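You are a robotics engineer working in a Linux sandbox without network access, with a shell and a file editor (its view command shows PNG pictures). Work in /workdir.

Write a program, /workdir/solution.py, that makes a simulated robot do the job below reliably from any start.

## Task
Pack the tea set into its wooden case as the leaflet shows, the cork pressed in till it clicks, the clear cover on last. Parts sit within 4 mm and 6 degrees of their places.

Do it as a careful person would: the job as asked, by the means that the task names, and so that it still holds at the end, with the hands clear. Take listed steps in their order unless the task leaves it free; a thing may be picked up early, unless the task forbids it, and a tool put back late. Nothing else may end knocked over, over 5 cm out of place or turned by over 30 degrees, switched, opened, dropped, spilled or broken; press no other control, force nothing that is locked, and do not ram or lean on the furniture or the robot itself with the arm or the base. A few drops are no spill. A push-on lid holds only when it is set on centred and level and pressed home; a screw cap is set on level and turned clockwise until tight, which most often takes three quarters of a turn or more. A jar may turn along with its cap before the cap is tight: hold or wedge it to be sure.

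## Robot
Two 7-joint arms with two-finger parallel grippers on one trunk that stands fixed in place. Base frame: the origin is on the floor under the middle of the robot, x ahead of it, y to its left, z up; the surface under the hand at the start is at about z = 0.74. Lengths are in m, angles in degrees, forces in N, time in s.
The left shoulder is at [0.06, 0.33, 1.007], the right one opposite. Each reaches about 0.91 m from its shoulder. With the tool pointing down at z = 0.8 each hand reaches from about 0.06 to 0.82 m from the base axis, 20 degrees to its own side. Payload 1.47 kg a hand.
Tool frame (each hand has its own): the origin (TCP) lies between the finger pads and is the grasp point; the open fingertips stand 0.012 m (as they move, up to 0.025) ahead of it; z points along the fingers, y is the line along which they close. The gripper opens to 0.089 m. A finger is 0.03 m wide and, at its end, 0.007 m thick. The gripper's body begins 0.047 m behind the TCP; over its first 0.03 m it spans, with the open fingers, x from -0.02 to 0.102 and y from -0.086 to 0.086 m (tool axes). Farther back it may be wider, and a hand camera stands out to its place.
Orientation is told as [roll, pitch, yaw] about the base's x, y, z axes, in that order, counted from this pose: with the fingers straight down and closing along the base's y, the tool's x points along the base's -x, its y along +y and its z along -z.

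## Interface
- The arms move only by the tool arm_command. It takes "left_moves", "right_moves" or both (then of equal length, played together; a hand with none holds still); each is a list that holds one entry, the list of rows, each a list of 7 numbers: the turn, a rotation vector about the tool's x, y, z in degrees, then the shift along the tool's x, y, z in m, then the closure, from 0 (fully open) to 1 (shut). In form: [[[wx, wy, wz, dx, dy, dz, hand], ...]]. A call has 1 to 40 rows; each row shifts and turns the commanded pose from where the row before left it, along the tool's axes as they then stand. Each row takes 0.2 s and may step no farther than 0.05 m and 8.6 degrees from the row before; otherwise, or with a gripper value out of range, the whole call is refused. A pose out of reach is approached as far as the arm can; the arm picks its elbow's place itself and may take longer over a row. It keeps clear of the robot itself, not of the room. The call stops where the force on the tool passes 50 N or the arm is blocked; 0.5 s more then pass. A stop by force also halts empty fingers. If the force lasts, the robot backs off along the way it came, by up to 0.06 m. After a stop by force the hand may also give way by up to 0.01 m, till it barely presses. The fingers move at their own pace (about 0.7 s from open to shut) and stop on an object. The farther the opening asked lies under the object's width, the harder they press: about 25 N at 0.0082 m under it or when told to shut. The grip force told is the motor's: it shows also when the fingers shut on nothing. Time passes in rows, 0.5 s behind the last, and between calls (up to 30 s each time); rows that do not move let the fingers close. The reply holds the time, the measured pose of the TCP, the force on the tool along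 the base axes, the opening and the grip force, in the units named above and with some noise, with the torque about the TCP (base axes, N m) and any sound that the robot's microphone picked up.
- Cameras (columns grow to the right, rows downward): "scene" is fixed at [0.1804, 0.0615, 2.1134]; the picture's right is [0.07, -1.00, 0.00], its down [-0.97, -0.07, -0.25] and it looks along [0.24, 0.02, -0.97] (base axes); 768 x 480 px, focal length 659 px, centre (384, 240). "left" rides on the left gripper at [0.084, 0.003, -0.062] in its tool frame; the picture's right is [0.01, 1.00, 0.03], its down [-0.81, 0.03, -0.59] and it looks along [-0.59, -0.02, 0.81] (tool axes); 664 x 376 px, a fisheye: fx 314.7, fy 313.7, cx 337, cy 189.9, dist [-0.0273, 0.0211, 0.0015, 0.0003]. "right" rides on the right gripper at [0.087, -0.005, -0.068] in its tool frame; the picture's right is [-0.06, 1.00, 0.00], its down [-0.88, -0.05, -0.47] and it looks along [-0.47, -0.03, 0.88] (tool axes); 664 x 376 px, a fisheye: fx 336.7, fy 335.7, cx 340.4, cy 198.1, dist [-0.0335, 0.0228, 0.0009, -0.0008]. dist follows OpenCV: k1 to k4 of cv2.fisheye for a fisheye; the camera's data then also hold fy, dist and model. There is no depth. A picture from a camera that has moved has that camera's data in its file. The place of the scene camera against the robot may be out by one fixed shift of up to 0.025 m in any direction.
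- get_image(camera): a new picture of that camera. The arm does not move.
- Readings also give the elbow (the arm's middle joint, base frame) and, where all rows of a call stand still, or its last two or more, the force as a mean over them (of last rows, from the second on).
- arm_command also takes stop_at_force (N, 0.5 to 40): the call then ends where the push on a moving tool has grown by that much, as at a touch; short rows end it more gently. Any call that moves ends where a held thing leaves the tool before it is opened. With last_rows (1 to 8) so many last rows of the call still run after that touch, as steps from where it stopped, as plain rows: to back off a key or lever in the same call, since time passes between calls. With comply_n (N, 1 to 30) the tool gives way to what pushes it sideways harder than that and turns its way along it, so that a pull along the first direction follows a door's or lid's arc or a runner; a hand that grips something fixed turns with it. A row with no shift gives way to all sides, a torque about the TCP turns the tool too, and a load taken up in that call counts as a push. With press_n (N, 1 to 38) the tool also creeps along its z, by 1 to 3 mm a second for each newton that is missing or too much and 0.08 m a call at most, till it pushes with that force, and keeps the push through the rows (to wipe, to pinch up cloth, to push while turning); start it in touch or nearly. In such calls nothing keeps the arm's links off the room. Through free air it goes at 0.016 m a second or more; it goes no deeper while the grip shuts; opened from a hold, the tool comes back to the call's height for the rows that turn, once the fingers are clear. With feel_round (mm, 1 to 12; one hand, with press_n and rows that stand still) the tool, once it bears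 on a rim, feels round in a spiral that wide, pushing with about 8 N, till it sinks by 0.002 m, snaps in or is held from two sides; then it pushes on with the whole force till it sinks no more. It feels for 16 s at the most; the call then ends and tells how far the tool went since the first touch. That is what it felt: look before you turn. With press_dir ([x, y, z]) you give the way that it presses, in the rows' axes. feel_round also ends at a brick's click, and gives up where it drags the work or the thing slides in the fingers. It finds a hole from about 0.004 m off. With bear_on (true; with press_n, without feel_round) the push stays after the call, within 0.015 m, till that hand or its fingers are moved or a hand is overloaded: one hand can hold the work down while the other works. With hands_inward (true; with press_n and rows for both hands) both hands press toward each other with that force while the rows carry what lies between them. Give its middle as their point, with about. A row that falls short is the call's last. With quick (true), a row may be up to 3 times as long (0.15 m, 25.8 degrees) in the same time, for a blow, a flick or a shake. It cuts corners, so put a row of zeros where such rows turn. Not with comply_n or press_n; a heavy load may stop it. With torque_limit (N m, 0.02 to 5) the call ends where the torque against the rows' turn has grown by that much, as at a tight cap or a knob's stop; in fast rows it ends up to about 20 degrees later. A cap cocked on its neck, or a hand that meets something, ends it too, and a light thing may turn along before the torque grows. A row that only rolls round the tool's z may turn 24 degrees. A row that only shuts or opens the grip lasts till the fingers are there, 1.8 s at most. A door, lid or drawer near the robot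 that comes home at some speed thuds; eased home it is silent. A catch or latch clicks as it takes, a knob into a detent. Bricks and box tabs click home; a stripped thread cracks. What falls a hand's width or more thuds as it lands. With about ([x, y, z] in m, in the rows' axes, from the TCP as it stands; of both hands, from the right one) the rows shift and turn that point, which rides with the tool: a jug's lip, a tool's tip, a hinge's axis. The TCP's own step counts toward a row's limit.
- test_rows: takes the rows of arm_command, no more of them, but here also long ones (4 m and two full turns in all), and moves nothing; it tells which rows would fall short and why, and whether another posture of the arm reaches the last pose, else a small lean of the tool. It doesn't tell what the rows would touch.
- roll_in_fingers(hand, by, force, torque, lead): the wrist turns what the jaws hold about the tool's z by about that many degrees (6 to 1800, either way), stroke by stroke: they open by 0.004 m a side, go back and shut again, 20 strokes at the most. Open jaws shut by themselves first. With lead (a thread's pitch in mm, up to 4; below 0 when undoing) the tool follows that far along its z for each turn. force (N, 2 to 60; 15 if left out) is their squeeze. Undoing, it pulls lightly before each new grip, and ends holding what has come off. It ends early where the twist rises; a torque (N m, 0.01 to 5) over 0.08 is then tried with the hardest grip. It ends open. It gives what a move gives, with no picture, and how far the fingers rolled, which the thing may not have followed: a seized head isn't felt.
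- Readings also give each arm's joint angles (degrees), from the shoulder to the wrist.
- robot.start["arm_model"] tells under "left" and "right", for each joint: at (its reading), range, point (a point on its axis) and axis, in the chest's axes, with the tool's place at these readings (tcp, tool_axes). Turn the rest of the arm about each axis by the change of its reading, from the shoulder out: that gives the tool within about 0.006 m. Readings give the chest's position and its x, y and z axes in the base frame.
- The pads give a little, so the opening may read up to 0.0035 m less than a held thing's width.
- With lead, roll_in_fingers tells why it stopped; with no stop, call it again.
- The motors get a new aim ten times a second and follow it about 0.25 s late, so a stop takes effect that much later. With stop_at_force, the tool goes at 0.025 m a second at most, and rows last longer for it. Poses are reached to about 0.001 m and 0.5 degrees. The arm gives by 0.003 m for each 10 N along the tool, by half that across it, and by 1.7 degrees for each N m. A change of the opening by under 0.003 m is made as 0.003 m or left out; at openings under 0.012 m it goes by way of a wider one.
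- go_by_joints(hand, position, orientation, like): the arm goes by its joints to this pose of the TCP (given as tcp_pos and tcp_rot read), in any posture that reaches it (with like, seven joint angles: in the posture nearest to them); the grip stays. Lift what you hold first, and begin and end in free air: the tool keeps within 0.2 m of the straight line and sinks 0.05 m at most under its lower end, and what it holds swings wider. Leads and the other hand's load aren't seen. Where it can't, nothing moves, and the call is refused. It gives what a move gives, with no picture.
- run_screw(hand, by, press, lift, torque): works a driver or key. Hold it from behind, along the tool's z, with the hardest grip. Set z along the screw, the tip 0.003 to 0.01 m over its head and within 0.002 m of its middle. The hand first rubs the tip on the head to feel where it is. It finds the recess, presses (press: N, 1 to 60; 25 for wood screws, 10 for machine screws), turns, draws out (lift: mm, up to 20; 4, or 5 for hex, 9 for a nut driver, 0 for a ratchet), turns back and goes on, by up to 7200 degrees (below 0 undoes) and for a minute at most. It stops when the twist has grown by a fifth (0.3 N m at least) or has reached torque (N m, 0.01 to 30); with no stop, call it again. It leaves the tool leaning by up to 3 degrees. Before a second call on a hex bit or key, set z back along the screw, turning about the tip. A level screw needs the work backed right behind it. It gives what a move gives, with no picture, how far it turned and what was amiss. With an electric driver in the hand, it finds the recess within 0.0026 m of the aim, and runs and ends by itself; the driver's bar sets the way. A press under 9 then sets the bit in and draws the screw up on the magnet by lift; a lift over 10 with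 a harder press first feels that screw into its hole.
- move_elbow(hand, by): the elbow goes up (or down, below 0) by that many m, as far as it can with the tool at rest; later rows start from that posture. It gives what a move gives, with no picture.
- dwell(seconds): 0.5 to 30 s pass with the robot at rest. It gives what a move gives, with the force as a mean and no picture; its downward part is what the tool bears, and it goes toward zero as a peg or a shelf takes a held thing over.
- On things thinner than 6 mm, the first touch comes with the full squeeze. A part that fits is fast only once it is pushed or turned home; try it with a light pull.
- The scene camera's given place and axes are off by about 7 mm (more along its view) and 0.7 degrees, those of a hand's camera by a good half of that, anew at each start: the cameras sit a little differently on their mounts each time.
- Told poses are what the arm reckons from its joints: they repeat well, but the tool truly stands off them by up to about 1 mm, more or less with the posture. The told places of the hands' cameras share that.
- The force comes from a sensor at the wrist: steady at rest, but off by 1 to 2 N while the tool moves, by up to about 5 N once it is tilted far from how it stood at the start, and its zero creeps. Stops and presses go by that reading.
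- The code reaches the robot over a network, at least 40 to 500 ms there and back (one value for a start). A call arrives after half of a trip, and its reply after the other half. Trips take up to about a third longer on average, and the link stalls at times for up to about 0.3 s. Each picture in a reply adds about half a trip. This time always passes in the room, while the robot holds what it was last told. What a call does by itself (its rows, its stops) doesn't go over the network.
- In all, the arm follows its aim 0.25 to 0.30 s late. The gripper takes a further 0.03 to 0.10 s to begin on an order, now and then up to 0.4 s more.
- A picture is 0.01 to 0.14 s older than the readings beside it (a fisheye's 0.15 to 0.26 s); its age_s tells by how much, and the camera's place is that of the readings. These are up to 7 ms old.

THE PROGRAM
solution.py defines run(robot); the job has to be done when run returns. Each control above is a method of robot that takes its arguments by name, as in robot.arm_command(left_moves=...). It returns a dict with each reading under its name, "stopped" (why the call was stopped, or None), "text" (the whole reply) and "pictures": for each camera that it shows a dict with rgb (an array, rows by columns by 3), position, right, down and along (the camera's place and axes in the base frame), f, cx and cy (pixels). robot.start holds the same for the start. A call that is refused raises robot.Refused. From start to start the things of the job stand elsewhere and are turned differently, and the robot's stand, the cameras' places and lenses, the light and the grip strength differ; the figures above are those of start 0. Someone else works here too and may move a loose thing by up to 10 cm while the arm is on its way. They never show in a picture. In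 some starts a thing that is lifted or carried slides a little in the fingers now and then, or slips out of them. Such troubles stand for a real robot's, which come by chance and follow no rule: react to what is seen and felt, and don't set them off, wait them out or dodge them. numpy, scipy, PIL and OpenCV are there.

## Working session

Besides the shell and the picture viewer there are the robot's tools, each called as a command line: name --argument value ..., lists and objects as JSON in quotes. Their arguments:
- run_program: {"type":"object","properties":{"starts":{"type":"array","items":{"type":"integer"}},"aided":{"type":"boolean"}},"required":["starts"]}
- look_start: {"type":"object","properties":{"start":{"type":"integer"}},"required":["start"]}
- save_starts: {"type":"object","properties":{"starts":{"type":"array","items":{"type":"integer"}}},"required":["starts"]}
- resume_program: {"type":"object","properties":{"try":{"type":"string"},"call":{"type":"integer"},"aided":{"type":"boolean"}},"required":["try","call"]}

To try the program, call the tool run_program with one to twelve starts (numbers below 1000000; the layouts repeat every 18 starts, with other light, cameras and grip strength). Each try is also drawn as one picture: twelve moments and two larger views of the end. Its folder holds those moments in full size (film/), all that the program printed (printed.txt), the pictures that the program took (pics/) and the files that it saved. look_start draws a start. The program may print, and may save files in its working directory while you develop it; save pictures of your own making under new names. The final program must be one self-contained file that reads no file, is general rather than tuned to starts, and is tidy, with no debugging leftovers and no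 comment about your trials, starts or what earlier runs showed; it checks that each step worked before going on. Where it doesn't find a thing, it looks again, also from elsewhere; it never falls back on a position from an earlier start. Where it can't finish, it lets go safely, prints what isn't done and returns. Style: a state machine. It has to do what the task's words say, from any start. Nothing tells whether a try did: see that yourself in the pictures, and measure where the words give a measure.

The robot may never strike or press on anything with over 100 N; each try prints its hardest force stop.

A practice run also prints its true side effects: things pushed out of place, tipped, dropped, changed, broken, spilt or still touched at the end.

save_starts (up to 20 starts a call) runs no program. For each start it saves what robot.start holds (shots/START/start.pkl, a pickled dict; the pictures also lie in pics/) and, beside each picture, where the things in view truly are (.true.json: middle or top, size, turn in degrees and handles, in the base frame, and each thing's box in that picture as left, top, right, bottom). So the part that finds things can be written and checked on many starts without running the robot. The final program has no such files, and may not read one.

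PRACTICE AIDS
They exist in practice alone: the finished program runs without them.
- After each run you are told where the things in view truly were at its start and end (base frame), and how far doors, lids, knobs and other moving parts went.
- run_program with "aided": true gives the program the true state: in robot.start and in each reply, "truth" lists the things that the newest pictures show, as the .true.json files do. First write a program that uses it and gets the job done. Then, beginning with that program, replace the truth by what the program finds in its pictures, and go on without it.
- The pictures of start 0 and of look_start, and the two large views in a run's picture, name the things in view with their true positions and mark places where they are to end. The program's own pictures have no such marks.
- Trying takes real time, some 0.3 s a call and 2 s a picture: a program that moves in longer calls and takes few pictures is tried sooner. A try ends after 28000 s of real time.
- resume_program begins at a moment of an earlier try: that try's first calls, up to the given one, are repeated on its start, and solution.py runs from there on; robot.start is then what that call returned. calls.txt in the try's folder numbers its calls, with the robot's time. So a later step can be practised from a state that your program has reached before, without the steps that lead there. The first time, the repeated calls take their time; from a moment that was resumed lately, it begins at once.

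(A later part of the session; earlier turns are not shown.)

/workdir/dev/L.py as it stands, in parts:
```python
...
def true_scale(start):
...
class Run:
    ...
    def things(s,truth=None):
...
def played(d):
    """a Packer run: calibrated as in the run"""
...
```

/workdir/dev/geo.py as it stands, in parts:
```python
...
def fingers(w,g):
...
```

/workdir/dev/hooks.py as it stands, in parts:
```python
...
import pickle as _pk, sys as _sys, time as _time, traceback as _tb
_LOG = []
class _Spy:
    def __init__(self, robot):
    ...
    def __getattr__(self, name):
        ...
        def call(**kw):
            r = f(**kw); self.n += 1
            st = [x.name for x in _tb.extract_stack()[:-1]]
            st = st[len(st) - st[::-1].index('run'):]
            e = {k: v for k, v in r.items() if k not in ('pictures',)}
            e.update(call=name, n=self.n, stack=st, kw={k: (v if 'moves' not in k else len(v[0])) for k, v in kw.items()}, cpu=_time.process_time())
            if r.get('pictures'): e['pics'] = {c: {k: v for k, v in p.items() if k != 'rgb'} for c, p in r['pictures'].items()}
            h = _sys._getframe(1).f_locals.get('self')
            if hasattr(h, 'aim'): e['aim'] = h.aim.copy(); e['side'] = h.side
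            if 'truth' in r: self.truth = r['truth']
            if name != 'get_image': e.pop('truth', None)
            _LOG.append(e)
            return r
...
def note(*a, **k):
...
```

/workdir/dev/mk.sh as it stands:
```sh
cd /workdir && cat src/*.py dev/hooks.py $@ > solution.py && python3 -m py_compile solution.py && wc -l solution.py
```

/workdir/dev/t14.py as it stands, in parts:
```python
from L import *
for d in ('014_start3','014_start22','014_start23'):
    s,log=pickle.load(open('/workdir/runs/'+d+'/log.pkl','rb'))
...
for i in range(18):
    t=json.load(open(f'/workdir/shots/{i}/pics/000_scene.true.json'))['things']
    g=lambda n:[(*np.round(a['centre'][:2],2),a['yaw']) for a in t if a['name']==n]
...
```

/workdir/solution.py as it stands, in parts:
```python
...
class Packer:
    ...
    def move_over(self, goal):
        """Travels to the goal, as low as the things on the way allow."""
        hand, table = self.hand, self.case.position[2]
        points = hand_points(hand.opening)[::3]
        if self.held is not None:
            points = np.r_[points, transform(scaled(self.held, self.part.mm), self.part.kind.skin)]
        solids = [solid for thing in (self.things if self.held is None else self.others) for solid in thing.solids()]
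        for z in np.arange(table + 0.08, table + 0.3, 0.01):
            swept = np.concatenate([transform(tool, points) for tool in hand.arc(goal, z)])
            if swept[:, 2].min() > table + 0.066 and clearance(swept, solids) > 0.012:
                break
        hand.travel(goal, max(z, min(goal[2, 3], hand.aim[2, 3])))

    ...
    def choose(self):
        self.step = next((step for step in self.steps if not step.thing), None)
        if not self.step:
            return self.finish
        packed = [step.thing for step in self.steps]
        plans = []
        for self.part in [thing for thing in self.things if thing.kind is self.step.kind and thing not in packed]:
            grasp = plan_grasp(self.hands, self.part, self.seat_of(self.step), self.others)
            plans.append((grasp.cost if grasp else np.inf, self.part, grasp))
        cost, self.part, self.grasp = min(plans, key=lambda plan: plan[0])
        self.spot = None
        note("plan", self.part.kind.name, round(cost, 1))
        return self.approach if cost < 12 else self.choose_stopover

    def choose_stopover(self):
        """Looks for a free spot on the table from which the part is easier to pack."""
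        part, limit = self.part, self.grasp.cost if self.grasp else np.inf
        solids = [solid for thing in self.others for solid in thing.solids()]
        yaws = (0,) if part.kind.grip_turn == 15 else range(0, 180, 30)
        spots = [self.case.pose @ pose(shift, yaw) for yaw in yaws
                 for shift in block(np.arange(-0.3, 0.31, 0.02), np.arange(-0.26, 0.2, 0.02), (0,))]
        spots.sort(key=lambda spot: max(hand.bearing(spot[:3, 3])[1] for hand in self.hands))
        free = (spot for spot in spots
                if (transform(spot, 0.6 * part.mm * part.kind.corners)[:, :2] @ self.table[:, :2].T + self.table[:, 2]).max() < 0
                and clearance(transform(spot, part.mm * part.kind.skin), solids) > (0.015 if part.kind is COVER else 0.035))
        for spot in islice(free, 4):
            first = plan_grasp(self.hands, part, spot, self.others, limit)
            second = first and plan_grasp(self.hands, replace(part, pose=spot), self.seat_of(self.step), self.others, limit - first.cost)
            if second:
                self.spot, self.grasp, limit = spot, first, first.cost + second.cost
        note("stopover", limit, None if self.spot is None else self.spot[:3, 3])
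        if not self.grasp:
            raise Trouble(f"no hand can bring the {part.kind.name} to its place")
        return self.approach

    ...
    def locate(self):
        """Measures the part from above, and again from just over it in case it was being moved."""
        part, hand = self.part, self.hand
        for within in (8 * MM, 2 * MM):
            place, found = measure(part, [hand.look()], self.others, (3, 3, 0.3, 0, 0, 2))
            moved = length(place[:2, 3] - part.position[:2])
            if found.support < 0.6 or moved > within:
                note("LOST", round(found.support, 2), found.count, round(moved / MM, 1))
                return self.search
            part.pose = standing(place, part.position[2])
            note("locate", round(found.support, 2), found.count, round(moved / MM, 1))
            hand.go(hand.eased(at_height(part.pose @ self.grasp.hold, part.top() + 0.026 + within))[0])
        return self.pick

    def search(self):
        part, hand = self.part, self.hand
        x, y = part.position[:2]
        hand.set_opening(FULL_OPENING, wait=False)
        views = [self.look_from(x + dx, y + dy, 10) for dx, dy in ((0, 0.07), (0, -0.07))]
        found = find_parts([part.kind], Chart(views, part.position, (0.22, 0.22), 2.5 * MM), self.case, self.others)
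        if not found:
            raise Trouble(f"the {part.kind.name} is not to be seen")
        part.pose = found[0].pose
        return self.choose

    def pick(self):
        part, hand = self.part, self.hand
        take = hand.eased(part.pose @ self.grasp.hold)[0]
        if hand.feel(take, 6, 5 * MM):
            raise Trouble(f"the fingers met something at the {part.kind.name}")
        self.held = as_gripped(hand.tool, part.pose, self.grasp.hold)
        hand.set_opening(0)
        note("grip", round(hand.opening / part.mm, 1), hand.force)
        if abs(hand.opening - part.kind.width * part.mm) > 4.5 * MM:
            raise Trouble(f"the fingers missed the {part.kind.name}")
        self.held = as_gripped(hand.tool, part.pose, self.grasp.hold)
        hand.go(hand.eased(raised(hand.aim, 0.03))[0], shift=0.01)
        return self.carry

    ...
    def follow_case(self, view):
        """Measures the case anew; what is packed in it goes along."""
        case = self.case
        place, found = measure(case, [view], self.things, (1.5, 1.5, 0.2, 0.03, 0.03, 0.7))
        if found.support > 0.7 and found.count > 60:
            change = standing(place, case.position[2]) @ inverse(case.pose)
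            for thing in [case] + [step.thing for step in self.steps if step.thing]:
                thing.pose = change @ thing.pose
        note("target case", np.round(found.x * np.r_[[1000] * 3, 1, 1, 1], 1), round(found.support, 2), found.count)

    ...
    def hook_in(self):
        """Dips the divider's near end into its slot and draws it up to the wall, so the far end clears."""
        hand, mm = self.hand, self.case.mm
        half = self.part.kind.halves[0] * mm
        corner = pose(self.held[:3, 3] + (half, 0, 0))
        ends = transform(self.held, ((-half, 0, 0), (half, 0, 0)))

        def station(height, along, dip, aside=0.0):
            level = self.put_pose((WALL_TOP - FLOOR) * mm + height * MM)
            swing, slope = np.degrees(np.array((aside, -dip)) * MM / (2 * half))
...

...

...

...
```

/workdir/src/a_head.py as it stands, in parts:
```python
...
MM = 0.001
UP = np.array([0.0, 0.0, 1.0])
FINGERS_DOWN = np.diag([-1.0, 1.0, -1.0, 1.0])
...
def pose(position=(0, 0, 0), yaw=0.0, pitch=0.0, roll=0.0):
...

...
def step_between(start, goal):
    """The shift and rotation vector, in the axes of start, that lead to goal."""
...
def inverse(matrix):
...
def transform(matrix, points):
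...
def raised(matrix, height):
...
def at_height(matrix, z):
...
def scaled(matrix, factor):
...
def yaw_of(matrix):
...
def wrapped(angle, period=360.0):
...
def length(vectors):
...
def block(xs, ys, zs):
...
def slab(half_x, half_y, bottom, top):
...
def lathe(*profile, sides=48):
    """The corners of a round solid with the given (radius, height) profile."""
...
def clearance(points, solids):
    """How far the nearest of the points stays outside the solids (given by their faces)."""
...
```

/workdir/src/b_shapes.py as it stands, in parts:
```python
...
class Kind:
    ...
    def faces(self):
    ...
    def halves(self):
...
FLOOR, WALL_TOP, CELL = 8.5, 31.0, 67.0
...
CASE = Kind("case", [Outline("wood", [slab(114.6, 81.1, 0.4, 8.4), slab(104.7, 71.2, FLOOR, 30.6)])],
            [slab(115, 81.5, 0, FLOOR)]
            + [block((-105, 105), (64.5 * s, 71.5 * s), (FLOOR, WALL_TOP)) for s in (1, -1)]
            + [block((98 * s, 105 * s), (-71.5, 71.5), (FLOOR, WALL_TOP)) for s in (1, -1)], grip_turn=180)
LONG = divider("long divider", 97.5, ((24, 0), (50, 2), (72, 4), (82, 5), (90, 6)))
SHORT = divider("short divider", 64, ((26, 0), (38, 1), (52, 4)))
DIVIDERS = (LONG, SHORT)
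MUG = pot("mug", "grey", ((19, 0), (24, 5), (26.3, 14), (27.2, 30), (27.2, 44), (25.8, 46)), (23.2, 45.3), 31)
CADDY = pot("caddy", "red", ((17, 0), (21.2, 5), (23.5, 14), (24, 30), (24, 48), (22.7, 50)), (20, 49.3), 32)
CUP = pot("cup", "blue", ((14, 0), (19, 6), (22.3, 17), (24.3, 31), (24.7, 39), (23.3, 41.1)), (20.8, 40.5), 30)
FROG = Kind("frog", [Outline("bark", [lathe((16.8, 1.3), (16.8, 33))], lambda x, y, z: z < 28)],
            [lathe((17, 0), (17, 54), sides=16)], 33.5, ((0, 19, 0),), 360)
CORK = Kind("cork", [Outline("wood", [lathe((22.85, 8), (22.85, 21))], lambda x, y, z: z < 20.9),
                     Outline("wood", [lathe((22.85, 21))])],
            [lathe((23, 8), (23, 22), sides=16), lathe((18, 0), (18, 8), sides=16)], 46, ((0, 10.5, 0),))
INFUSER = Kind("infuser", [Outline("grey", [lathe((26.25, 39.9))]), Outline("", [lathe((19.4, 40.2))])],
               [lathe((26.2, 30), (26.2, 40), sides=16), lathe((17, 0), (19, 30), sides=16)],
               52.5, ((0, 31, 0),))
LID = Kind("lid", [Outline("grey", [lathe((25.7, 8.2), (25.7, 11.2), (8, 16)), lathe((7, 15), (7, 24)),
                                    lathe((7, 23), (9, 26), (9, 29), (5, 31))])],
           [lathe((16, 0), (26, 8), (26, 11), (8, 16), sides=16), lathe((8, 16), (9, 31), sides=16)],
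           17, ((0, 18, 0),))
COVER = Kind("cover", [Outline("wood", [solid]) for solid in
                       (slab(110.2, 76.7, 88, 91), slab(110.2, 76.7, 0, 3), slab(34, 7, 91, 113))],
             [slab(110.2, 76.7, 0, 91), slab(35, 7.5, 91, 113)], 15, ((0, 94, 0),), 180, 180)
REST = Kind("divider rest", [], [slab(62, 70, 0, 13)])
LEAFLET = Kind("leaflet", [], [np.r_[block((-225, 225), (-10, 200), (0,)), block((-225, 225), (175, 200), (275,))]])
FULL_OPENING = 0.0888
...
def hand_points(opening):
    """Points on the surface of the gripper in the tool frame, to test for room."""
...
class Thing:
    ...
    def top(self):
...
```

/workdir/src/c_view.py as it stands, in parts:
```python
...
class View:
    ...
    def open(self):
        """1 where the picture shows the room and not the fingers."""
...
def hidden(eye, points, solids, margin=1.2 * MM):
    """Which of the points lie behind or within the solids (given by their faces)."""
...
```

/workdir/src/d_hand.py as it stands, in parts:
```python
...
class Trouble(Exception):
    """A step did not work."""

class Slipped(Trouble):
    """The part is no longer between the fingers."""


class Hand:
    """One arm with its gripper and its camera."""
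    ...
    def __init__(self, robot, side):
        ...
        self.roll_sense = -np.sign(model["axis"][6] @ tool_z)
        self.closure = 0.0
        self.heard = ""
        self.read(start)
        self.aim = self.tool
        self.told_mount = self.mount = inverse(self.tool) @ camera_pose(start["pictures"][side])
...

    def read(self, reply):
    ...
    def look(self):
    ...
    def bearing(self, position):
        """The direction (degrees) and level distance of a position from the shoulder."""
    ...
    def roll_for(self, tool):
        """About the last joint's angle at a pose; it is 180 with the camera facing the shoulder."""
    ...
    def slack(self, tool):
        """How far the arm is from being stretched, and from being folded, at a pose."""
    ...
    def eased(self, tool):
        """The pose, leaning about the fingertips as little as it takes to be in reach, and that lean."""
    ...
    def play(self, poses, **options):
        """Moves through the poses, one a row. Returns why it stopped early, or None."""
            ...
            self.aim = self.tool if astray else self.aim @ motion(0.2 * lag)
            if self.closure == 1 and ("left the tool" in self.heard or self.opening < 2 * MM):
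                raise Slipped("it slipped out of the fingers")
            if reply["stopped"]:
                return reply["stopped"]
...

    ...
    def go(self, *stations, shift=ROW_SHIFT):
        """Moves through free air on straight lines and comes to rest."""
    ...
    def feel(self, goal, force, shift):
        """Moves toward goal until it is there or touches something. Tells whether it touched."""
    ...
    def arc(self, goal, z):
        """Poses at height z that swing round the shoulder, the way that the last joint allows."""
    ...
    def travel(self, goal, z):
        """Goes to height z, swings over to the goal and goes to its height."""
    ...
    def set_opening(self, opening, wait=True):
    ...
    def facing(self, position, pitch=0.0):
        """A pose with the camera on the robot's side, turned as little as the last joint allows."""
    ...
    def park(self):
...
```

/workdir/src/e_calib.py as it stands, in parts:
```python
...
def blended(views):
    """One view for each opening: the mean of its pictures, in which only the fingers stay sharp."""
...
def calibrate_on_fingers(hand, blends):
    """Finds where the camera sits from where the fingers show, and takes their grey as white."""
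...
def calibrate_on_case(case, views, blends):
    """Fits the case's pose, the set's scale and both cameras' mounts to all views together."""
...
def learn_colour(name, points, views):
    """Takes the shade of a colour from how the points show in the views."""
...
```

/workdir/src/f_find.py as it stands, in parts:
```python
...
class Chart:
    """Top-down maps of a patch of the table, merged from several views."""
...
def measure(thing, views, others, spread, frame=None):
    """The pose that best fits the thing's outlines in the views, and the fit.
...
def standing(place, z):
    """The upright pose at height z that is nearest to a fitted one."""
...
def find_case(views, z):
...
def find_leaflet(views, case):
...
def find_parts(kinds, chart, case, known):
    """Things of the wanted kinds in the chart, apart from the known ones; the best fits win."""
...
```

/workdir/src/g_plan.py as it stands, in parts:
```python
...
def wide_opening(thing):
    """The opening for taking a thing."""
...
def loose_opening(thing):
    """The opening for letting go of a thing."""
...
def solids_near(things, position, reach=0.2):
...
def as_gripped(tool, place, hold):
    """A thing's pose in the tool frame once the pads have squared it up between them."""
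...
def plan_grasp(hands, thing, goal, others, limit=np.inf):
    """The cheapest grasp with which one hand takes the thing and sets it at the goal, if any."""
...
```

```bash
cd /workdir; cp -r src dev/src_014; python3 - <<'E'
import re
p='src/d_hand.py';s=open(p).read()
s=s.replace('''class Slipped(Trouble):
    """The part is no longer between the fingers."""


''','')
s=s.replace('''        self.closure = 0.0
        self.heard = ""
''','''        self.closure = 0.0
        self.held = None        # the pose, in the tool frame, of the part that it holds
        self.heard = ""
''')
s=s.replace('''            if self.closure == 1 and ("left the tool" in self.heard or self.opening < 2 * MM):
                raise Slipped("it slipped out of the fingers")
''','''            if self.held is not None and ("left the tool" in self.heard or self.opening < 2 * MM):
                self.held = None
                raise Trouble("the part slipped out of the fingers")
''')
open(p,'w').write(s)
p='src/b_shapes.py';s=open(p).read()
s=s.replace('''REST = Kind(''','''JAWS = Kind("jaws", [], [slab(16, 10, -40, 25)])
REST = Kind(''')
open(p,'w').write(s)
p='src/g_plan.py';s=open(p).read()
s=s.rstrip()+'''


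def lookout(hand, worker, part, others):
    """A pose from which the hand's camera sees the face of the part that the worker holds."""
    solids = solids_near(others, part.position, 0.35)
    gripper = [faces(transform(worker.tool, hand_points(worker.opening)))]
    inward = -np.sign(hand.shoulder[1])
    ways = []
    for apart, past in product(range(55, 170, 5), (0, 20, -20)):
        direction = worker.bearing(part.position)[0] + inward * apart
        position = transform(pose(part.position, direction), (-0.22, 0, 0.11))
        tool = pose(position, direction + past, -22) @ FINGERS_DOWN
        body = transform(tool, hand_points(FULL_OPENING))
        if (min(hand.slack(tool)) > 0.01 and abs(hand.roll_for(tool)) < 158
                and clearance(body, solids) > 0.025 and clearance(body, gripper) > 0.05):
            unseen = hidden((tool @ hand.mount)[:3, 3], part.points(part.kind.skin) - 0.03 * UP, solids).mean()
            edge_on = np.cos(np.radians(direction - yaw_of(part.pose))) ** 4
            swing = abs(hand.roll_for(tool) - hand.roll)
            ways.append((unseen + 2 * edge_on + (45 / apart) ** 4 + abs(past) / 200 + swing / 1500, tool))
    if not ways:
        raise Trouble("the other hand finds no place to watch from")
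    return min(ways, key=lambda way: way[0])[1]


'''
open(p,'w').write(s)
E
cat > src/h_pack.py <<'E'
# ---------------------------------------------------------------- the state machine

@dataclass(eq=False)
class Step:
    kind: Kind
    seat: tuple             # in the case, seen from its label: x to the right, y to the back
    yaw: float = 0.0
    on: Kind = None         # the part that it is centred on
    entry: float = 0.0      # how far above its seat it can first touch something
    thing: Thing = None     # the part that was put there
    done: bool = False
    attempts: int = 0


def leaflet_steps():
    back, front = CELL / 2, -CELL / 2
    return [Step(LONG, (0, 0, FLOOR), entry=23),
            *(Step(SHORT, (side * CELL / 2, 0, FLOOR), 90, entry=28) for side in (1, -1)),
            Step(CADDY, (CELL, back, FLOOR)), Step(FROG, (0, back, FLOOR)), Step(MUG, (-CELL, back, FLOOR)),
            Step(CORK, (CELL, back, 52.5), on=CADDY, entry=8), Step(INFUSER, (-CELL, back, 24), on=MUG, entry=30),
            Step(LID, (-CELL, back, 57), on=INFUSER, entry=8),
            *(Step(CUP, (column * CELL, front, FLOOR)) for column in (0, 1, -1)),
            Step(COVER, (0, 0, FLOOR), entry=23)]


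class Packer:
    """Each state is a method that returns the next state, or raises Trouble to go to recover."""

    TABLE_GUESS, SURVEY_HEIGHT, HOVER = 0.74, 1.0, 0.06
    MOST_ATTEMPTS, MOST_SETBACKS = 6, 16
    NUDGES = (0, 0, 1, -1, 0.5, -0.5, 1.8, -1.8)    # mm to the side, for each try at a seat

    def __init__(self, robot):
        self.robot = robot
        self.hands = [Hand(robot, side) for side in ("left", "right")]
        self.steps = leaflet_steps()
        self.things, self.views = [], []
        self.case = self.table = None
        self.hand = self.watcher = None
        self.step = self.part = self.grasp = None
        self.origin = None      # where the part was taken from
        self.spot = None        # where it is to go, if not to its seat
        self.tries = self.setbacks = 0

    def run(self):
        state = self.survey
        while state:
            note("state", state.__name__, self.part.kind.name if self.part else "")
            try:
                state = state()
            except (Trouble, self.robot.Refused) as trouble:
                note("TROUBLE", state.__name__, trouble)
                print(f"Setback in {state.__name__}: {trouble}.")
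                self.setbacks += 1
                state = None if state == self.finish else self.recover
        missing = [step.kind.name for step in self.steps if not step.done]
        print("Not done: " + ", ".join(missing) + "." if missing else "The tea set is packed.")

    # ---- helpers

    @property
    def others(self):
        return [thing for thing in self.things if thing is not self.part]

    @property
    def packed(self):
        return [step.thing for step in self.steps if step.thing]

    def use(self, hand):
        for other in self.hands:
            if other is not hand:
                other.park()
        self.hand, self.watcher = hand, None

    def look_from(self, x, y, pitch):
        hand = self.hand
        direction, distance = hand.bearing(np.array([x, y]))
        distance = np.clip(distance, 0.3, 0.62 - 0.004 * pitch)
        position = transform(pose((*hand.shoulder[:2], self.SURVEY_HEIGHT), direction), (distance, 0, 0))
        hand.travel(hand.facing(position, pitch), self.SURVEY_HEIGHT)
        hand.play([hand.aim])
        return hand.look()

    def move_over(self, goal):
        """Travels to the goal, as low as the things on the way allow."""
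        hand, table = self.hand, self.case.position[2]
        points = hand_points(hand.opening)[::3]
        if hand.held is not None:
            points = np.r_[points, transform(scaled(hand.held, self.part.mm), self.part.kind.skin)]
        solids = [solid for thing in (self.things if hand.held is None else self.others) for solid in thing.solids()]
        for z in np.arange(table + 0.08, table + 0.3, 0.01):
            swept = np.concatenate([transform(tool, points) for tool in hand.arc(goal, z)])
            if swept[:, 2].min() > table + 0.066 and clearance(swept, solids) > 0.012:
                break
        hand.travel(goal, max(z, min(goal[2, 3], hand.aim[2, 3])))

    def seat_of(self, step):
        seat = self.case.pose @ pose(np.array(step.seat) * self.case.mm, step.yaw)
        for below in self.packed:
            if below.kind is step.on:
                seat[:2, 3] = below.position[:2]
        return seat

    def goal(self):
        """Where the part is to end."""
        return (self.seat_of(self.step) if self.spot is None else self.spot) @ pose(yaw=self.grasp.spin)

    def put_pose(self, height=0.0):
        """The tool's pose with the part at a height over its goal."""
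        return self.goal() @ pose((0, self.NUDGES[self.tries] * MM, height)) @ inverse(self.hand.held)

    def hover(self):
        return 0.1 if self.part.kind is COVER else self.HOVER

    def above_place(self):
        return self.hand.tool[2, 3] - self.put_pose()[2, 3]

    def follow_case(self, view):
        """Measures the case anew; what is packed in it goes along."""
        case = self.case
        place, found = measure(case, [view], self.things, (1.5, 1.5, 0.2, 0.03, 0.03, 0.7))
        if found.support > 0.7 and found.count > 60:
            change = standing(place, case.position[2]) @ inverse(case.pose)
            for thing in [case] + self.packed:
                thing.pose = change @ thing.pose
        note("target case", np.round(found.x * np.r_[[1000] * 3, 1, 1, 1], 1), round(found.support, 2), found.count)

    def side_view(self):
        """The watcher's picture, with its pose trued on the case."""
        view = self.watcher.look()
        place, found = measure(self.case, [view], self.things, (1.5, 1.5, 1.5, 0.15, 0.15, 0.3))
        if found.support > 0.6:
            view.tool = self.case.pose @ inverse(place) @ view.tool
        note("side", np.round(found.x * np.r_[[1000] * 3, 1, 1, 1], 1), round(found.support, 2), found.count)
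        return view

    def sight(self):
        """Measures where the part's seat is, and how the part sits in the fingers."""
        part, hand, view = self.part, self.hand, self.hand.look()
        part.pose = view.tool @ hand.held
        if self.spot is None:
            self.follow_case(view)
            for below in [thing for thing in self.packed if thing.kind is self.step.on]:
                place, found = measure(below, [view], self.things, (2, 2, 0.2, 0, 0, 0))
                if found.support > 0.75 and found.count > 25:
                    below.pose = standing(place, below.position[2])
                note("target", below.kind.name, np.round(found.x[:3] * 1000, 1), round(found.support, 2), found.count)
        stages = [([view], (2, 0.3, 1, 0.1, 3, 0.2))]
        if self.watcher:
            side = self.side_view()
            stages = [([side], (3, 0, 3, 0, 4, 0)), ([view, side], (1, 0.3, 0.5, 0.1, 0.5, 0.2))]
        for views, spread in stages:
            place, found = measure(part, views, self.others + [Thing(JAWS, view.tool, MM)] * bool(self.watcher),
                                   spread, view.tool @ pose((0, 0, 0.015)))
            if found.support > 0.6:
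                part.pose, hand.held = place, inverse(view.tool) @ place
            note("held", np.round(found.x * np.r_[[1000] * 3, 1, 1, 1], 1), round(found.support, 2), found.count)

    # ---- states

    def survey(self):
        views = self.views
        for hand in self.hands:
            self.use(hand)
            outward = np.sign(hand.shoulder[1])
            for x, y, pitch, opening in ((0.40, 0.22, 10, 1), (0.47, 0.35, 20, 0.02), (0.60, 0.30, 5, 1),
                                         (0.57, 0.06, 0, 1), (0.45, 0.04, 20, 0.02)):
                hand.set_opening(opening, wait=False)
                views.append(self.look_from(x, 0.12 + outward * y, pitch))
            calibrate_on_fingers(hand, blended([view for view in views if view.hand is hand]))
        self.case = find_case(views, self.TABLE_GUESS)
        return self.calibrate

    def calibrate(self):
        case, views = self.case, self.views
        for hand in reversed(self.hands):
            self.use(hand)
            hand.set_opening(0.06, wait=False)
            direction, distance = hand.bearing(case.position)
            position = transform(pose((*hand.shoulder[:2], case.position[2] + 0.17), direction), (min(distance, 0.68), 0, 0))
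            for turn in (-40, -160, -280):
                hand.travel(pose(position, direction + turn) @ FINGERS_DOWN, position[2] + 0.02)
                views.append(hand.look())
        learn_colour("table", case.points(lathe((150, 0), (175, 0), (200, 0))), views)
        learn_colour("brown", case.points(lathe((20, FLOOR), (40, FLOOR))), views)
        blends = {hand: blended([view for view in views if view.hand is hand]) for hand in self.hands}
        found = calibrate_on_case(case, views, blends)
        self.things = [case] + find_leaflet(views, case)
        note("case", round(found.support, 2), round(case.mm / MM, 3))
        return self.take_stock

    def take_stock(self):
        views = self.views
        chart = Chart(views, self.case.position, (0.4, 0.65), 2.5 * MM)
        self.things += find_parts([step.kind for step in leaflet_steps()], chart, self.case, self.things)
        shorts = [thing for thing in self.things if thing.kind in DIVIDERS]
        middle = np.mean([thing.position for thing in shorts], axis=0)
        self.things.append(Thing(REST, pose((*middle[:2], self.case.position[2]), yaw_of(shorts[0].pose)), self.case.mm))
        self.table = faces(np.concatenate([thing.points(thing.kind.corners)[:, :2] for thing in self.things]))
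        for thing in self.things:
            if thing.kind is CADDY:
                learn_colour("red", thing.points(lathe((21, 45))), views)
            if thing.kind is LONG:
                learn_colour("tan", thing.points(block(range(-90, 91, 5), (0,), (24,))), views)
        note("found", len(self.things), hands={h.side: (h.mount, h.white, h.palette) for h in self.hands})
        return self.choose

    def choose(self):
        self.step = step = next((step for step in self.steps if not step.done), None)
        if not step or step.attempts == self.MOST_ATTEMPTS:
            return self.finish
        step.attempts += 1
        loose = [thing for thing in self.things if thing.kind is step.kind and thing not in self.packed]
        plans = []
        for self.part in [step.thing] if step.thing else loose:
            grasp = plan_grasp(self.hands, self.part, self.seat_of(step), self.others)
            plans.append((grasp.cost if grasp else np.inf, self.part, grasp))
        cost, self.part, self.grasp = min(plans, key=lambda plan: plan[0])
        self.spot = None
        note("plan", self.part.kind.name, round(cost, 1))
        return self.approach if cost < 12 else self.choose_stopover

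    def choose_stopover(self):
        """Looks for a free spot on the table from which the part is easier to pack."""
        part, limit = self.part, self.grasp.cost if self.grasp else np.inf
        solids = [solid for thing in self.others for solid in thing.solids()]
        yaws = (0,) if part.kind.grip_turn == 15 else range(0, 180, 30)
        spots = [self.case.pose @ pose(shift, yaw) for yaw in yaws
                 for shift in block(np.arange(-0.3, 0.31, 0.02), np.arange(-0.26, 0.2, 0.02), (0,))]
        spots.sort(key=lambda spot: max(hand.bearing(spot[:3, 3])[1] for hand in self.hands))
        free = (spot for spot in spots
                if (transform(spot, 0.6 * part.mm * part.kind.corners)[:, :2] @ self.table[:, :2].T + self.table[:, 2]).max() < 0
                and clearance(transform(spot, part.mm * part.kind.skin), solids) > (0.015 if part.kind is COVER else 0.035))
        for spot in islice(free, 4):
            first = plan_grasp(self.hands, part, spot, self.others, limit)
            second = first and plan_grasp(self.hands, replace(part, pose=spot), self.seat_of(self.step), self.others, limit - first.cost)
            if second:
                self.spot, self.grasp, limit = spot, first, first.cost + second.cost
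        note("stopover", limit, None if self.spot is None else self.spot[:3, 3])
        if not self.grasp:
            raise Trouble(f"no hand can bring the {part.kind.name} to its place")
        return self.approach

    def approach(self):
        self.use(self.grasp.hand)
        self.hand.set_opening(wide_opening(self.part), wait=False)
        self.move_over(raised(self.part.pose @ self.grasp.hold, self.HOVER))
        return self.locate

    def locate(self):
        """Measures the part from above, and again from just over it in case it was being moved."""
        part, hand = self.part, self.hand
        for within in (8 * MM, 2 * MM):
            place, found = measure(part, [hand.look()], self.others, (3, 3, 0.3, 0, 0, 2))
            moved = length(place[:2, 3] - part.position[:2])
            if found.support < 0.6 or moved > within:
                note("LOST", round(found.support, 2), found.count, round(moved / MM, 1))
                raise Trouble(f"the {part.kind.name} is not where it was")
            part.pose = standing(place, part.position[2])
            note("locate", round(found.support, 2), found.count, round(moved / MM, 1))
            hand.go(hand.eased(at_height(part.pose @ self.grasp.hold, part.top() + 0.026 + within))[0])
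        return self.pick

    def search(self):
        part, hand = self.part, self.hand
        x, y = part.position[:2]
        hand.set_opening(FULL_OPENING, wait=False)
        views = [self.look_from(x + dx, y + dy, 10) for dx, dy in ((0, 0.07), (0, -0.07))]
        found = find_parts([part.kind], Chart(views, part.position, (0.22, 0.22), 2.5 * MM), self.case, self.others)
        if not found:
            self.setbacks += 5
            raise Trouble(f"the {part.kind.name} is not to be seen")
        part.pose = found[0].pose
        return self.choose

    def pick(self):
        part, hand = self.part, self.hand
        if hand.feel(hand.eased(part.pose @ self.grasp.hold)[0], 6, 5 * MM):
            raise Trouble(f"the fingers met something at the {part.kind.name}")
        hand.set_opening(0)
        note("grip", round(hand.opening / part.mm, 1), hand.force)
        if hand.opening < 2 * MM or abs(hand.opening - part.kind.width * part.mm) > 4.5 * MM:
            raise Trouble(f"the fingers missed the {part.kind.name}")
        hand.held = as_gripped(hand.tool, part.pose, self.grasp.hold)
        self.origin, self.step.thing = part.pose, None
        hand.go(hand.eased(raised(hand.aim, 0.03))[0], shift=0.01)
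        return self.carry

    def carry(self):
        hand, part = self.hand, self.part
        self.tries = 0
        self.move_over(self.put_pose(self.hover()))
        part.pose = hand.tool @ hand.held
        if self.spot is None and part.kind in DIVIDERS:
            self.watcher = next(other for other in self.hands if other is not hand)
            self.watcher.set_opening(FULL_OPENING, wait=False)
            self.watcher.travel(lookout(self.watcher, hand, part, self.others), self.SURVEY_HEIGHT - 0.04)
        return self.aim

    def aim(self):
        hand = self.hand
        self.sight()
        if self.spot is None and self.part.kind is not COVER:
            hand.go(self.put_pose(max(self.step.entry, 28 * (not self.step.on)) * self.case.mm + 0.007))
            self.sight()
        if self.watcher:
            return self.hook_in
        hand.go(self.put_pose(self.above_place() - 2 * MM))
        return self.lower

    def back_off(self):
        note("BLOCKED", round(self.above_place() / MM, 1))
        self.hand.go(raised(self.hand.aim, self.hover() - self.above_place()), shift=0.008)
        if self.tries + 1 == len(self.NUDGES):
            raise Trouble(f"the {self.part.kind.name} does not go in")
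        self.tries += 1
        return self.aim

    def hook_in(self):
        """Dips the divider's near end into its slot and draws it up to the wall, so the far end clears."""
        hand, mm = self.hand, self.case.mm
        half = self.part.kind.halves[0] * mm
        sense = np.sign(hand.held[0, 0])
        corner = hand.held @ pose((sense * half, 0, 0), 90 - 90 * sense)
        ends = transform(hand.held, ((-half, 0, 0), (half, 0, 0)))

        def station(height, along, dip, aside=0.0):
            swing, slope = np.degrees(np.array((aside, dip)) * MM / (2 * half))
            return (self.put_pose((WALL_TOP - FLOOR) * mm + height * MM)
                    @ corner @ pose((along * MM, 0, 0), swing, slope) @ inverse(corner))

        def reach(goal, shift):
            touched = hand.feel(goal, 2, shift * MM)
            aside = (transform(inverse(goal) @ hand.tool, ends) - ends)[:, 1]
            note("hook", bool(touched), np.round(step_between(goal, hand.tool) * np.r_[[1000] * 3, 1, 1, 1], 1), np.round(aside / MM, 1), hand.force)
            return not touched

        if not (reach(station(2, -1.5, 7), 2) and reach(station(-4.5, -1.5, 7), 0.6)):
            return self.back_off
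        for aside in (0, 1.3, -1.3):
            reach(station(-4.5, 0.9, 7, aside), 1)
            if reach(station(-7, 0.7, 0, aside), 0.35):
                return self.lower
        return self.back_off

    def lower(self):
        hand = self.hand
        entry = self.step.entry * self.case.mm * (self.spot is None)
        touched = False
        for height, shift in ((entry + 3 * MM, 5 * MM), (entry - 6 * MM, MM), (3 * MM, 2 * MM), (-4 * MM, 0.8 * MM)):
            if not touched and -5 * MM < height < self.above_place():
                touched = hand.feel(at_height(hand.aim, self.put_pose(height)[2, 3]), 4, shift)
                note("lower", touched, np.round(step_between(self.put_pose(), hand.tool) * np.r_[[1000] * 3, 1, 1, 1], 1), hand.force)
        if self.above_place() > 4 * MM:
            return self.back_off
        return self.press if self.part.kind is CORK and self.spot is None else self.release

    def press(self):
        hand = self.hand
        for force in (25, 38):
            hand.play([hand.aim] * 12, press_n=force)
            note("press", round(self.above_place() / MM, 1), hand.force, "click" in hand.heard)
            if "click" in hand.heard:
                break
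        return self.release

    def release(self):
        hand, part = self.hand, self.part
        part.pose, hand.held = hand.tool @ hand.held, None
        hand.set_opening(loose_opening(part))
        hand.go(hand.eased(raised(hand.aim, self.HOVER))[0], shift=0.015)
        return self.check

    def check(self):
        part, views = self.part, [self.hand.look()]
        if self.spot is None:
            self.follow_case(views[0])
        if self.watcher:
            views.append(self.side_view())
        part.pose = self.goal()
        place, found = measure(part, views, self.others, (3, 3, 0.3, 0, 0, 2))
        if found.support > 0.6:
            part.pose = standing(place, part.position[2])
        note("check", np.round(found.x * np.r_[[1000] * 3, 1, 1, 1], 1), round(found.support, 2), found.count)
        if self.spot is None:
            self.step.thing, self.step.done = part, True
        return self.choose

    def recover(self):
        """After a setback: puts back what the hand holds, or draws back and looks again."""
        hand = self.hand
        if self.setbacks > self.MOST_SETBACKS or not self.part:
            return self.finish
        self.use(hand)
        if hand.held is not None:
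            self.spot, self.grasp.spin = self.origin, 0
            return self.carry
        if hand.closure == 1:
            self.part.pose = pose((*hand.tool[:2, 3], self.case.position[2]))
            hand.set_opening(max(wide_opening(self.part), hand.opening + 6 * MM))
        hand.go(hand.eased(raised(hand.aim, self.HOVER))[0], shift=0.015)
        return self.search

    def finish(self):
        for hand in self.hands:
            hand.park()


def run(robot):
    Packer(robot).run()
E
python3 - <<'E'
p='/workdir/dev/hooks.py';s=open(p).read()
s=s.replace("            r = f(**kw); self.n += 1\n","            if self.n > _CAP: raise RuntimeError('call cap')\n            r = f(**kw); self.n += 1\n").replace("_LOG = []\n","_LOG = []; _CAP = 700\n")
open(p,'w').write(s)
E
cat > dev/x2.py <<'E'
_CAP = 260
def _run(robot):
    p = Packer(robot); p.steps = p.steps[:3] + p.steps[-1:]; p.MOST_ATTEMPTS = 3; p.run()
E
sh dev/mk.sh dev/x2.py; cd dev; cat > t15.py <<'E'
from L import *
r=played('014_start3')
for i in range(18):
    t=json.load(open(f'/workdir/shots/{i}/pics/000_scene.true.json'))['things']
    r.mm=true_scale(i)*MM;T=r.things(t);case=[x for x in T if x.kind is CASE][0];H=list(r.hands.values());o=[]
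    for st in leaflet_steps()[:3]:
        P=[x for x in T if x.kind is st.kind]
        if not P: continue
        part=P[0];oth=[x for x in T if x is not part];seat=case.pose@pose(np.array(st.seat)*case.mm,st.yaw)
        g=plan_grasp(H,part,seat,oth)
        if not g: o.append('none');continue
        w=g.hand;goal=raised(seat@pose(yaw=g.spin),0.06);w.tool=goal@g.hold;w.opening=0.005
        h=[x for x in H if x is not w][0];h.roll=h.roll_for(h.facing(h.shoulder+(0.24,0.14*np.sign(h.shoulder[1]),0)))
        t0=time.time();L=lookout(h,w,replace(part,pose=goal),oth);d=goal[:3,3]-(L@h.mount)[:3,3];a=np.degrees(np.arctan2(d[1],d[0]))
        o.append('%s ang %3d apart %3d'%(w.side[0],abs(wrapped(a-yaw_of(goal),180)),abs(a-w.bearing(goal[:3,3])[0])))
    print(i,*o,round(time.time()-t0,2),sep=' | ')
E
python3 t15.py
```

```text
1464 solution.py
0 | l ang  53 apart  49 | l ang  75 apart 120 | l ang  74 apart 115 | 0.05
1 | l ang  37 apart  66 | l ang  76 apart  95 | l ang  79 apart 110 | 0.04
2 | l ang  86 apart  54 | l ang  87 apart 140 | l ang  87 apart 135 | 0.05
3 | l ang  51 apart 165 | l ang  77 apart 130 | l ang  79 apart 120 | 0.12
4 | l ang  58 apart  54 | l ang  76 apart 130 | l ang  77 apart 120 | 0.05
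5 | l ang  80 apart  54 | l ang  76 apart 150 | l ang  76 apart 145 | 0.06
6 | l ang  45 apart 154 | l ang  60 apart 141 | l ang  74 apart 120 | 0.07
7 | l ang  39 apart  66 | l ang  85 apart 115 | l ang  86 apart 105 | 0.04
8 | l ang  37 apart  61 | l ang  78 apart 115 | l ang  84 apart 100 | 0.04
9 | l ang  49 apart 149 | l ang  77 apart 115 | l ang  75 apart 110 | 0.08
10 | l ang  46 apart 144 | l ang  76 apart 115 | l ang  73 apart 110 | 0.06
11 | l ang  64 apart  54 | l ang  77 apart 135 | l ang  79 apart 125 | 0.05
12 | l ang  66 apart  49 | l ang  83 apart 125 | l ang  86 apart 115 | 0.05
13 | l ang  63 apart 140 | l ang  75 apart  95 | l ang  72 apart  90 | 0.05
14 | l ang  74 apart  90 | l ang  69 apart 145 | l ang  76 apart 150 | 0.06
15 | l ang  44 apart 154 | l ang  78 apart 125 | l ang  75 apart 120 | 0.07
16 | l ang  80 apart 135 | l ang  89 apart  59 | l ang  61 apart  80 | 0.04
17 | l ang  73 apart  60 | l ang  80 apart 145 | l ang  80 apart 140 | 0.08
```

run_program --starts '[3,22,23,19]' --aided true

```text
start 3: the program ran to its end; ended at 333 s after 179 calls; force stops 0; side effects: none; picture: runs/015_start3/film.png
truly, at the start (base frame, m): long divider middle [0.62, 0.364, 0.762], turned -76.0 degrees; short divider middle [0.553, 0.357, 0.762], turned 96.0 degrees; short divider middle [0.582, 0.356, 0.762], turned 98.0 degrees; small blue cup middle [0.627, 0.157, 0.763], turned -97.0 degrees; small blue cup middle [0.433, 0.332, 0.763], turned 150.0 degrees; small blue cup middle [0.284, -0.053, 0.763], turned 43.0 degrees; white brewing mug middle [0.312, -0.15, 0.765], turned -109.0 degrees; steel infuser middle [0.26, -0.207, 0.762], turned 38.0 degrees; white mug lid middle [0.371, -0.066, 0.757], turned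 -21.0 degrees; small red caddy middle [0.439, 0.473, 0.767], turned -116.0 degrees; tea frog middle [0.335, 0.197, 0.769], turned 3.0 degrees; clear cover middle [0.528, -0.192, 0.799], turned -115.0 degrees; cork stopper middle [0.324, 0.033, 0.752], turned -164.0 degrees; tea set case middle [0.474, 0.1, 0.757], turned -95.0 degrees; divider rest middle [0.599, 0.361, 0.748], turned -84.0 degrees; leaflet middle [0.8, 0.037, 0.874], turned -95.0 degrees
truly, at the end (base frame, m): long divider middle [0.477, 0.102, 0.765], turned -94.0 degrees; short divider middle [0.474, 0.067, 0.765], turned -4.0 degrees; short divider middle [0.479, 0.137, 0.765], turned -4.0 degrees; small blue cup middle [0.627, 0.157, 0.763], turned -97.0 degrees; small blue cup middle [0.433, 0.332, 0.763], turned 150.0 degrees; small blue cup middle [0.284, -0.053, 0.763], turned 43.0 degrees; white brewing mug middle [0.312, -0.15, 0.765], turned -109.0 degrees; steel infuser middle [0.26, -0.207, 0.762], turned 38.0 degrees; white mug lid middle [0.371, -0.066, 0.757], turned -21.0 degrees; small red caddy middle [0.439, 0.473, 0.767], turned -116.0 degrees; tea frog middle [0.335, 0.197, 0.769], turned 3.0 degrees; clear cover middle [0.527, -0.19, 0.799], turned -115.0 degrees; cork stopper middle [0.324, 0.033, 0.752], turned -164.0 degrees; green mailer left inner wall middle [0.334, -0.536, 0.743], turned to -0.0 degrees (shut 90.0, open 0.0); green mailer left wall top middle [0.332, -0.571, 0.743], turned to -0.0 degrees (shut 90.0, open 0.0); green mailer left outer wall middle [0.329, -0.608, 0.743], turned to -0.0 degrees (shut 90.0, open 0.0)
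truly, parts that move: green mailer left inner wall turns from 90 (shut) to 0 (open) degrees: -0 at the start, -0 to -0 on the way, -0 at the end; green mailer left wall top turns from 90 (shut) to 0 (open) degrees: -0 at the start, -0 to -0 on the way, -0 at the end; green mailer left outer wall turns from 90 (shut) to 0 (open) degrees: -0 at the start, -0 to -0 on the way, -0 at the end; green mailer left front ear turns from 90 (shut) to 0 (open) degrees: -0 at the start, -0 to -0 on the way, -0 at the end
Setback in carry: the right arm does not reach.
Setback in carry: the right arm does not reach.
Setback in carry: the right arm does not reach.
Not done: cover.

start 22: the program ran to its end; ended at 393 s after 175 calls; force stops 0; side effects: none; picture: runs/015_start22/film.png
truly, at the start (base frame, m): long divider middle [0.408, 0.534, 0.766], turned -62.0 degrees; short divider middle [0.345, 0.496, 0.766], turned 119.0 degrees; short divider middle [0.385, 0.518, 0.766], turned 119.0 degrees; small blue cup middle [0.573, 0.09, 0.767], turned 82.0 degrees; small blue cup middle [0.408, 0.086, 0.767], turned 124.0 degrees; small blue cup middle [0.266, 0.64, 0.767], turned 55.0 degrees; white brewing mug middle [0.495, 0.041, 0.77], turned -60.0 degrees; steel infuser middle [0.263, 0.459, 0.766], turned 142.0 degrees; white mug lid middle [0.321, 0.012, 0.762], turned -35.0 degrees; small red caddy middle [0.347, 0.179, 0.772], turned 27.0 degrees; tea frog middle [0.313, 0.347, 0.774], turned -109.0 degrees; clear cover middle [0.634, -0.128, 0.804], turned 11.0 degrees; cork stopper middle [0.612, 0.334, 0.757], turned 60.0 degrees; divider rest middle [0.385, 0.518, 0.753], turned -61.0 degrees; tea set case middle [0.473, 0.282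, 0.762], turned -74.0 degrees; leaflet middle [0.799, 0.258, 0.878], turned -81.0 degrees
truly, at the end (base frame, m): long divider middle [0.477, 0.285, 0.77], turned -74.0 degrees; short divider middle [0.486, 0.252, 0.77], turned 16.0 degrees; short divider middle [0.467, 0.318, 0.77], turned 17.0 degrees; small blue cup middle [0.573, 0.09, 0.767], turned 82.0 degrees; small blue cup middle [0.408, 0.086, 0.767], turned 124.0 degrees; small blue cup middle [0.266, 0.64, 0.767], turned 55.0 degrees; white brewing mug middle [0.495, 0.041, 0.77], turned -60.0 degrees; steel infuser middle [0.263, 0.459, 0.766], turned 142.0 degrees; white mug lid middle [0.321, 0.012, 0.762], turned -35.0 degrees; small red caddy middle [0.347, 0.179, 0.772], turned 27.0 degrees; tea frog middle [0.313, 0.347, 0.774], turned -109.0 degrees; clear cover middle [0.634, -0.128, 0.804], turned 11.0 degrees; cork stopper middle [0.612, 0.334, 0.757], turned 60.0 degrees; divider rest middle [0.385, 0.518, 0.753], turned -61.0 degrees; green mailer left front ear middle [0.435, -0.484, 0.747], turned to -0.0 degrees (shut 90.0, open 0.0); green mailer front wall middle [0.453, -0.589, 0.747], turned to 0.0 degrees (shut 90.0, open 0.0)
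truly, parts that move: green mailer left front ear turns from 90 (shut) to 0 (open) degrees: -0 at the start, -0 to -0 on the way, -0 at the end; green mailer front wall turns from 90 (shut) to 0 (open) degrees: 0 at the start, 0 to 0 on the way, 0 at the end; green mailer left inner wall turns from 90 (shut) to 0 (open) degrees: -0 at the start, -0 to -0 on the way, -0 at the end; green mailer left wall top turns from 90 (shut) to 0 (open) degrees: -0 at the start, -0 to -0 on the way, -0 at the end
Setback in locate: the cover is not where it was.
Setback in locate: the cover is not where it was.
Setback in locate: the cover is not where it was.
Not done: cover.

start 23: the program ran to its end; ended at 306 s after 152 calls; force stops 0; side effects: none; picture: runs/015_start23/film.png
truly, at the start (base frame, m): long divider middle [0.663, 0.336, 0.761], turned -113.0 degrees; short divider middle [0.586, 0.353, 0.761], turned 62.0 degrees; short divider middle [0.617, 0.353, 0.761], turned 68.0 degrees; small blue cup middle [0.774, 0.302, 0.762], turned 46.0 degrees; small blue cup middle [0.37, -0.031, 0.762], turned -17.0 degrees; small blue cup middle [0.447, 0.482, 0.762], turned 154.0 degrees; white brewing mug middle [0.47, -0.12, 0.764], turned -4.0 degrees; steel infuser middle [0.477, 0.368, 0.761], turned 88.0 degrees; white mug lid middle [0.322, -0.175, 0.756], turned -155.0 degrees; small red caddy middle [0.709, 0.098, 0.766], turned -169.0 degrees; tea frog middle [0.353, 0.095, 0.769], turned 173.0 degrees; clear cover middle [0.584, -0.327, 0.8], turned -60.0 degrees; cork stopper middle [0.433, 0.228, 0.751], turned -32.0 degrees; tea set case middle [0.563, 0.075, 0.756], turned -72.0 degrees; divider rest middle [0.617, 0.353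, 0.747], turned -112.0 degrees; leaflet middle [0.851, 0.027, 0.872], turned -98.0 degrees
truly, at the end (base frame, m): long divider middle [0.563, 0.074, 0.764], turned -72.0 degrees; short divider middle [0.575, 0.039, 0.764], turned 19.0 degrees; short divider middle [0.552, 0.107, 0.764], turned 19.0 degrees; small blue cup middle [0.774, 0.302, 0.762], turned 46.0 degrees; small blue cup middle [0.37, -0.031, 0.762], turned -17.0 degrees; small blue cup middle [0.447, 0.482, 0.762], turned 154.0 degrees; white brewing mug middle [0.47, -0.12, 0.764], turned -4.0 degrees; steel infuser middle [0.477, 0.368, 0.761], turned 88.0 degrees; white mug lid middle [0.322, -0.175, 0.756], turned -155.0 degrees; small red caddy middle [0.709, 0.098, 0.766], turned -169.0 degrees; tea frog middle [0.353, 0.095, 0.769], turned 173.0 degrees; clear cover middle [0.584, -0.327, 0.8], turned -60.0 degrees; cork stopper middle [0.433, 0.228, 0.751], turned -32.0 degrees; green mailer left inner wall middle [0.374, -0.544, 0.741], turned to -0.0 degrees (shut 90.0, open 0.0); green mailer left wall top middle [0.369, -0.58, 0.741], turned to -0.0 degrees (shut 90.0, open 0.0); green mailer left front ear middle [0.28, -0.619, 0.741], turned to -0.0 degrees (shut 90.0, open 0.0)
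truly, parts that move: green mailer left inner wall turns from 90 (shut) to 0 (open) degrees: -0 at the start, -0 to -0 on the way, -0 at the end; green mailer left wall top turns from 90 (shut) to 0 (open) degrees: -0 at the start, -0 to -0 on the way, -0 at the end; green mailer left front ear turns from 90 (shut) to 0 (open) degrees: -0 at the start, -0 to -0 on the way, -0 at the end; green mailer left lid wing turns from 90 (shut) to 0 (open) degrees: 0 at the start, 0 to 0 on the way, 0 at the end
Setback in locate: the cover is not where it was.
Setback in locate: the cover is not where it was.
Setback in locate: the cover is not where it was.
Not done: cover.

start 19: the program ran to its end; ended at 435 s after 261 calls; force stops 0; side effects: set short1 is still touched; picture: runs/015_start19/film.png
truly, at the start (base frame, m): long divider middle [0.519, 0.602, 0.757], turned -77.0 degrees; short divider middle [0.444, 0.584, 0.757], turned 99.0 degrees; short divider middle [0.492, 0.591, 0.757], turned 99.0 degrees; small blue cup middle [0.62, 0.458, 0.758], turned 176.0 degrees; small blue cup middle [0.368, 0.178, 0.758], turned -116.0 degrees; small blue cup middle [0.503, 0.036, 0.758], turned 71.0 degrees; white brewing mug middle [0.344, 0.259, 0.76], turned -86.0 degrees; steel infuser middle [0.336, 0.675, 0.757], turned -154.0 degrees; white mug lid middle [0.375, 0.55, 0.752], turned -44.0 degrees; small red caddy middle [0.306, 0.456, 0.762], turned 18.0 degrees; tea frog middle [0.414, -0.054, 0.764], turned -57.0 degrees; clear cover middle [0.65, 0.081, 0.796], turned -76.0 degrees; cork stopper middle [0.597, 0.632, 0.747], turned 103.0 degrees; divider rest middle [0.492, 0.591, 0.743], turned -81.0 degrees; tea set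 case middle [0.515, 0.319, 0.752], turned -77.0 degrees
truly, at the end (base frame, m): long divider middle [0.522, 0.323, 0.76], turned -78.0 degrees; short divider middle [0.53, 0.287, 0.76], turned 12.0 degrees; short divider middle [0.516, 0.358, 0.785], turned 12.0 degrees; small blue cup middle [0.62, 0.458, 0.758], turned 176.0 degrees; small blue cup middle [0.368, 0.178, 0.758], turned -116.0 degrees; small blue cup middle [0.503, 0.036, 0.758], turned 71.0 degrees; white brewing mug middle [0.344, 0.259, 0.76], turned -86.0 degrees; steel infuser middle [0.336, 0.675, 0.757], turned -154.0 degrees; white mug lid middle [0.375, 0.55, 0.752], turned -44.0 degrees; small red caddy middle [0.306, 0.456, 0.762], turned 18.0 degrees; tea frog middle [0.414, -0.054, 0.764], turned -57.0 degrees; clear cover middle [0.65, 0.081, 0.796], turned -76.0 degrees; cork stopper middle [0.597, 0.632, 0.747], turned 103.0 degrees; tea set case middle [0.522, 0.322, 0.752], turned -78.0 degrees; divider rest middle [0.492, 0.591, 0.743], turned -81.0 degrees; leaflet middle [0.83, 0.343, 0.868], turned -76.0 degrees
truly, parts that move: green mailer left front ear turns from 90 (shut) to 0 (open) degrees: -0 at the start, -0 to -0 on the way, -0 at the end; green mailer front wall turns from 90 (shut) to 0 (open) degrees: 0 at the start, 0 to 0 on the way, 0 at the end; green mailer left inner wall turns from 90 (shut) to 0 (open) degrees: -0 at the start, -0 to -0 on the way, -0 at the end; green mailer left wall top turns from 90 (shut) to 0 (open) degrees: -0 at the start, -0 to -0 on the way, -0 at the end
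Setback in back_off: the short divider does not go in.
EXC RuntimeError('call cap') [('hook_in', 1350), ('reach', 1342), ('feel', 618), ('play', 583), ('call', 1431)]
```

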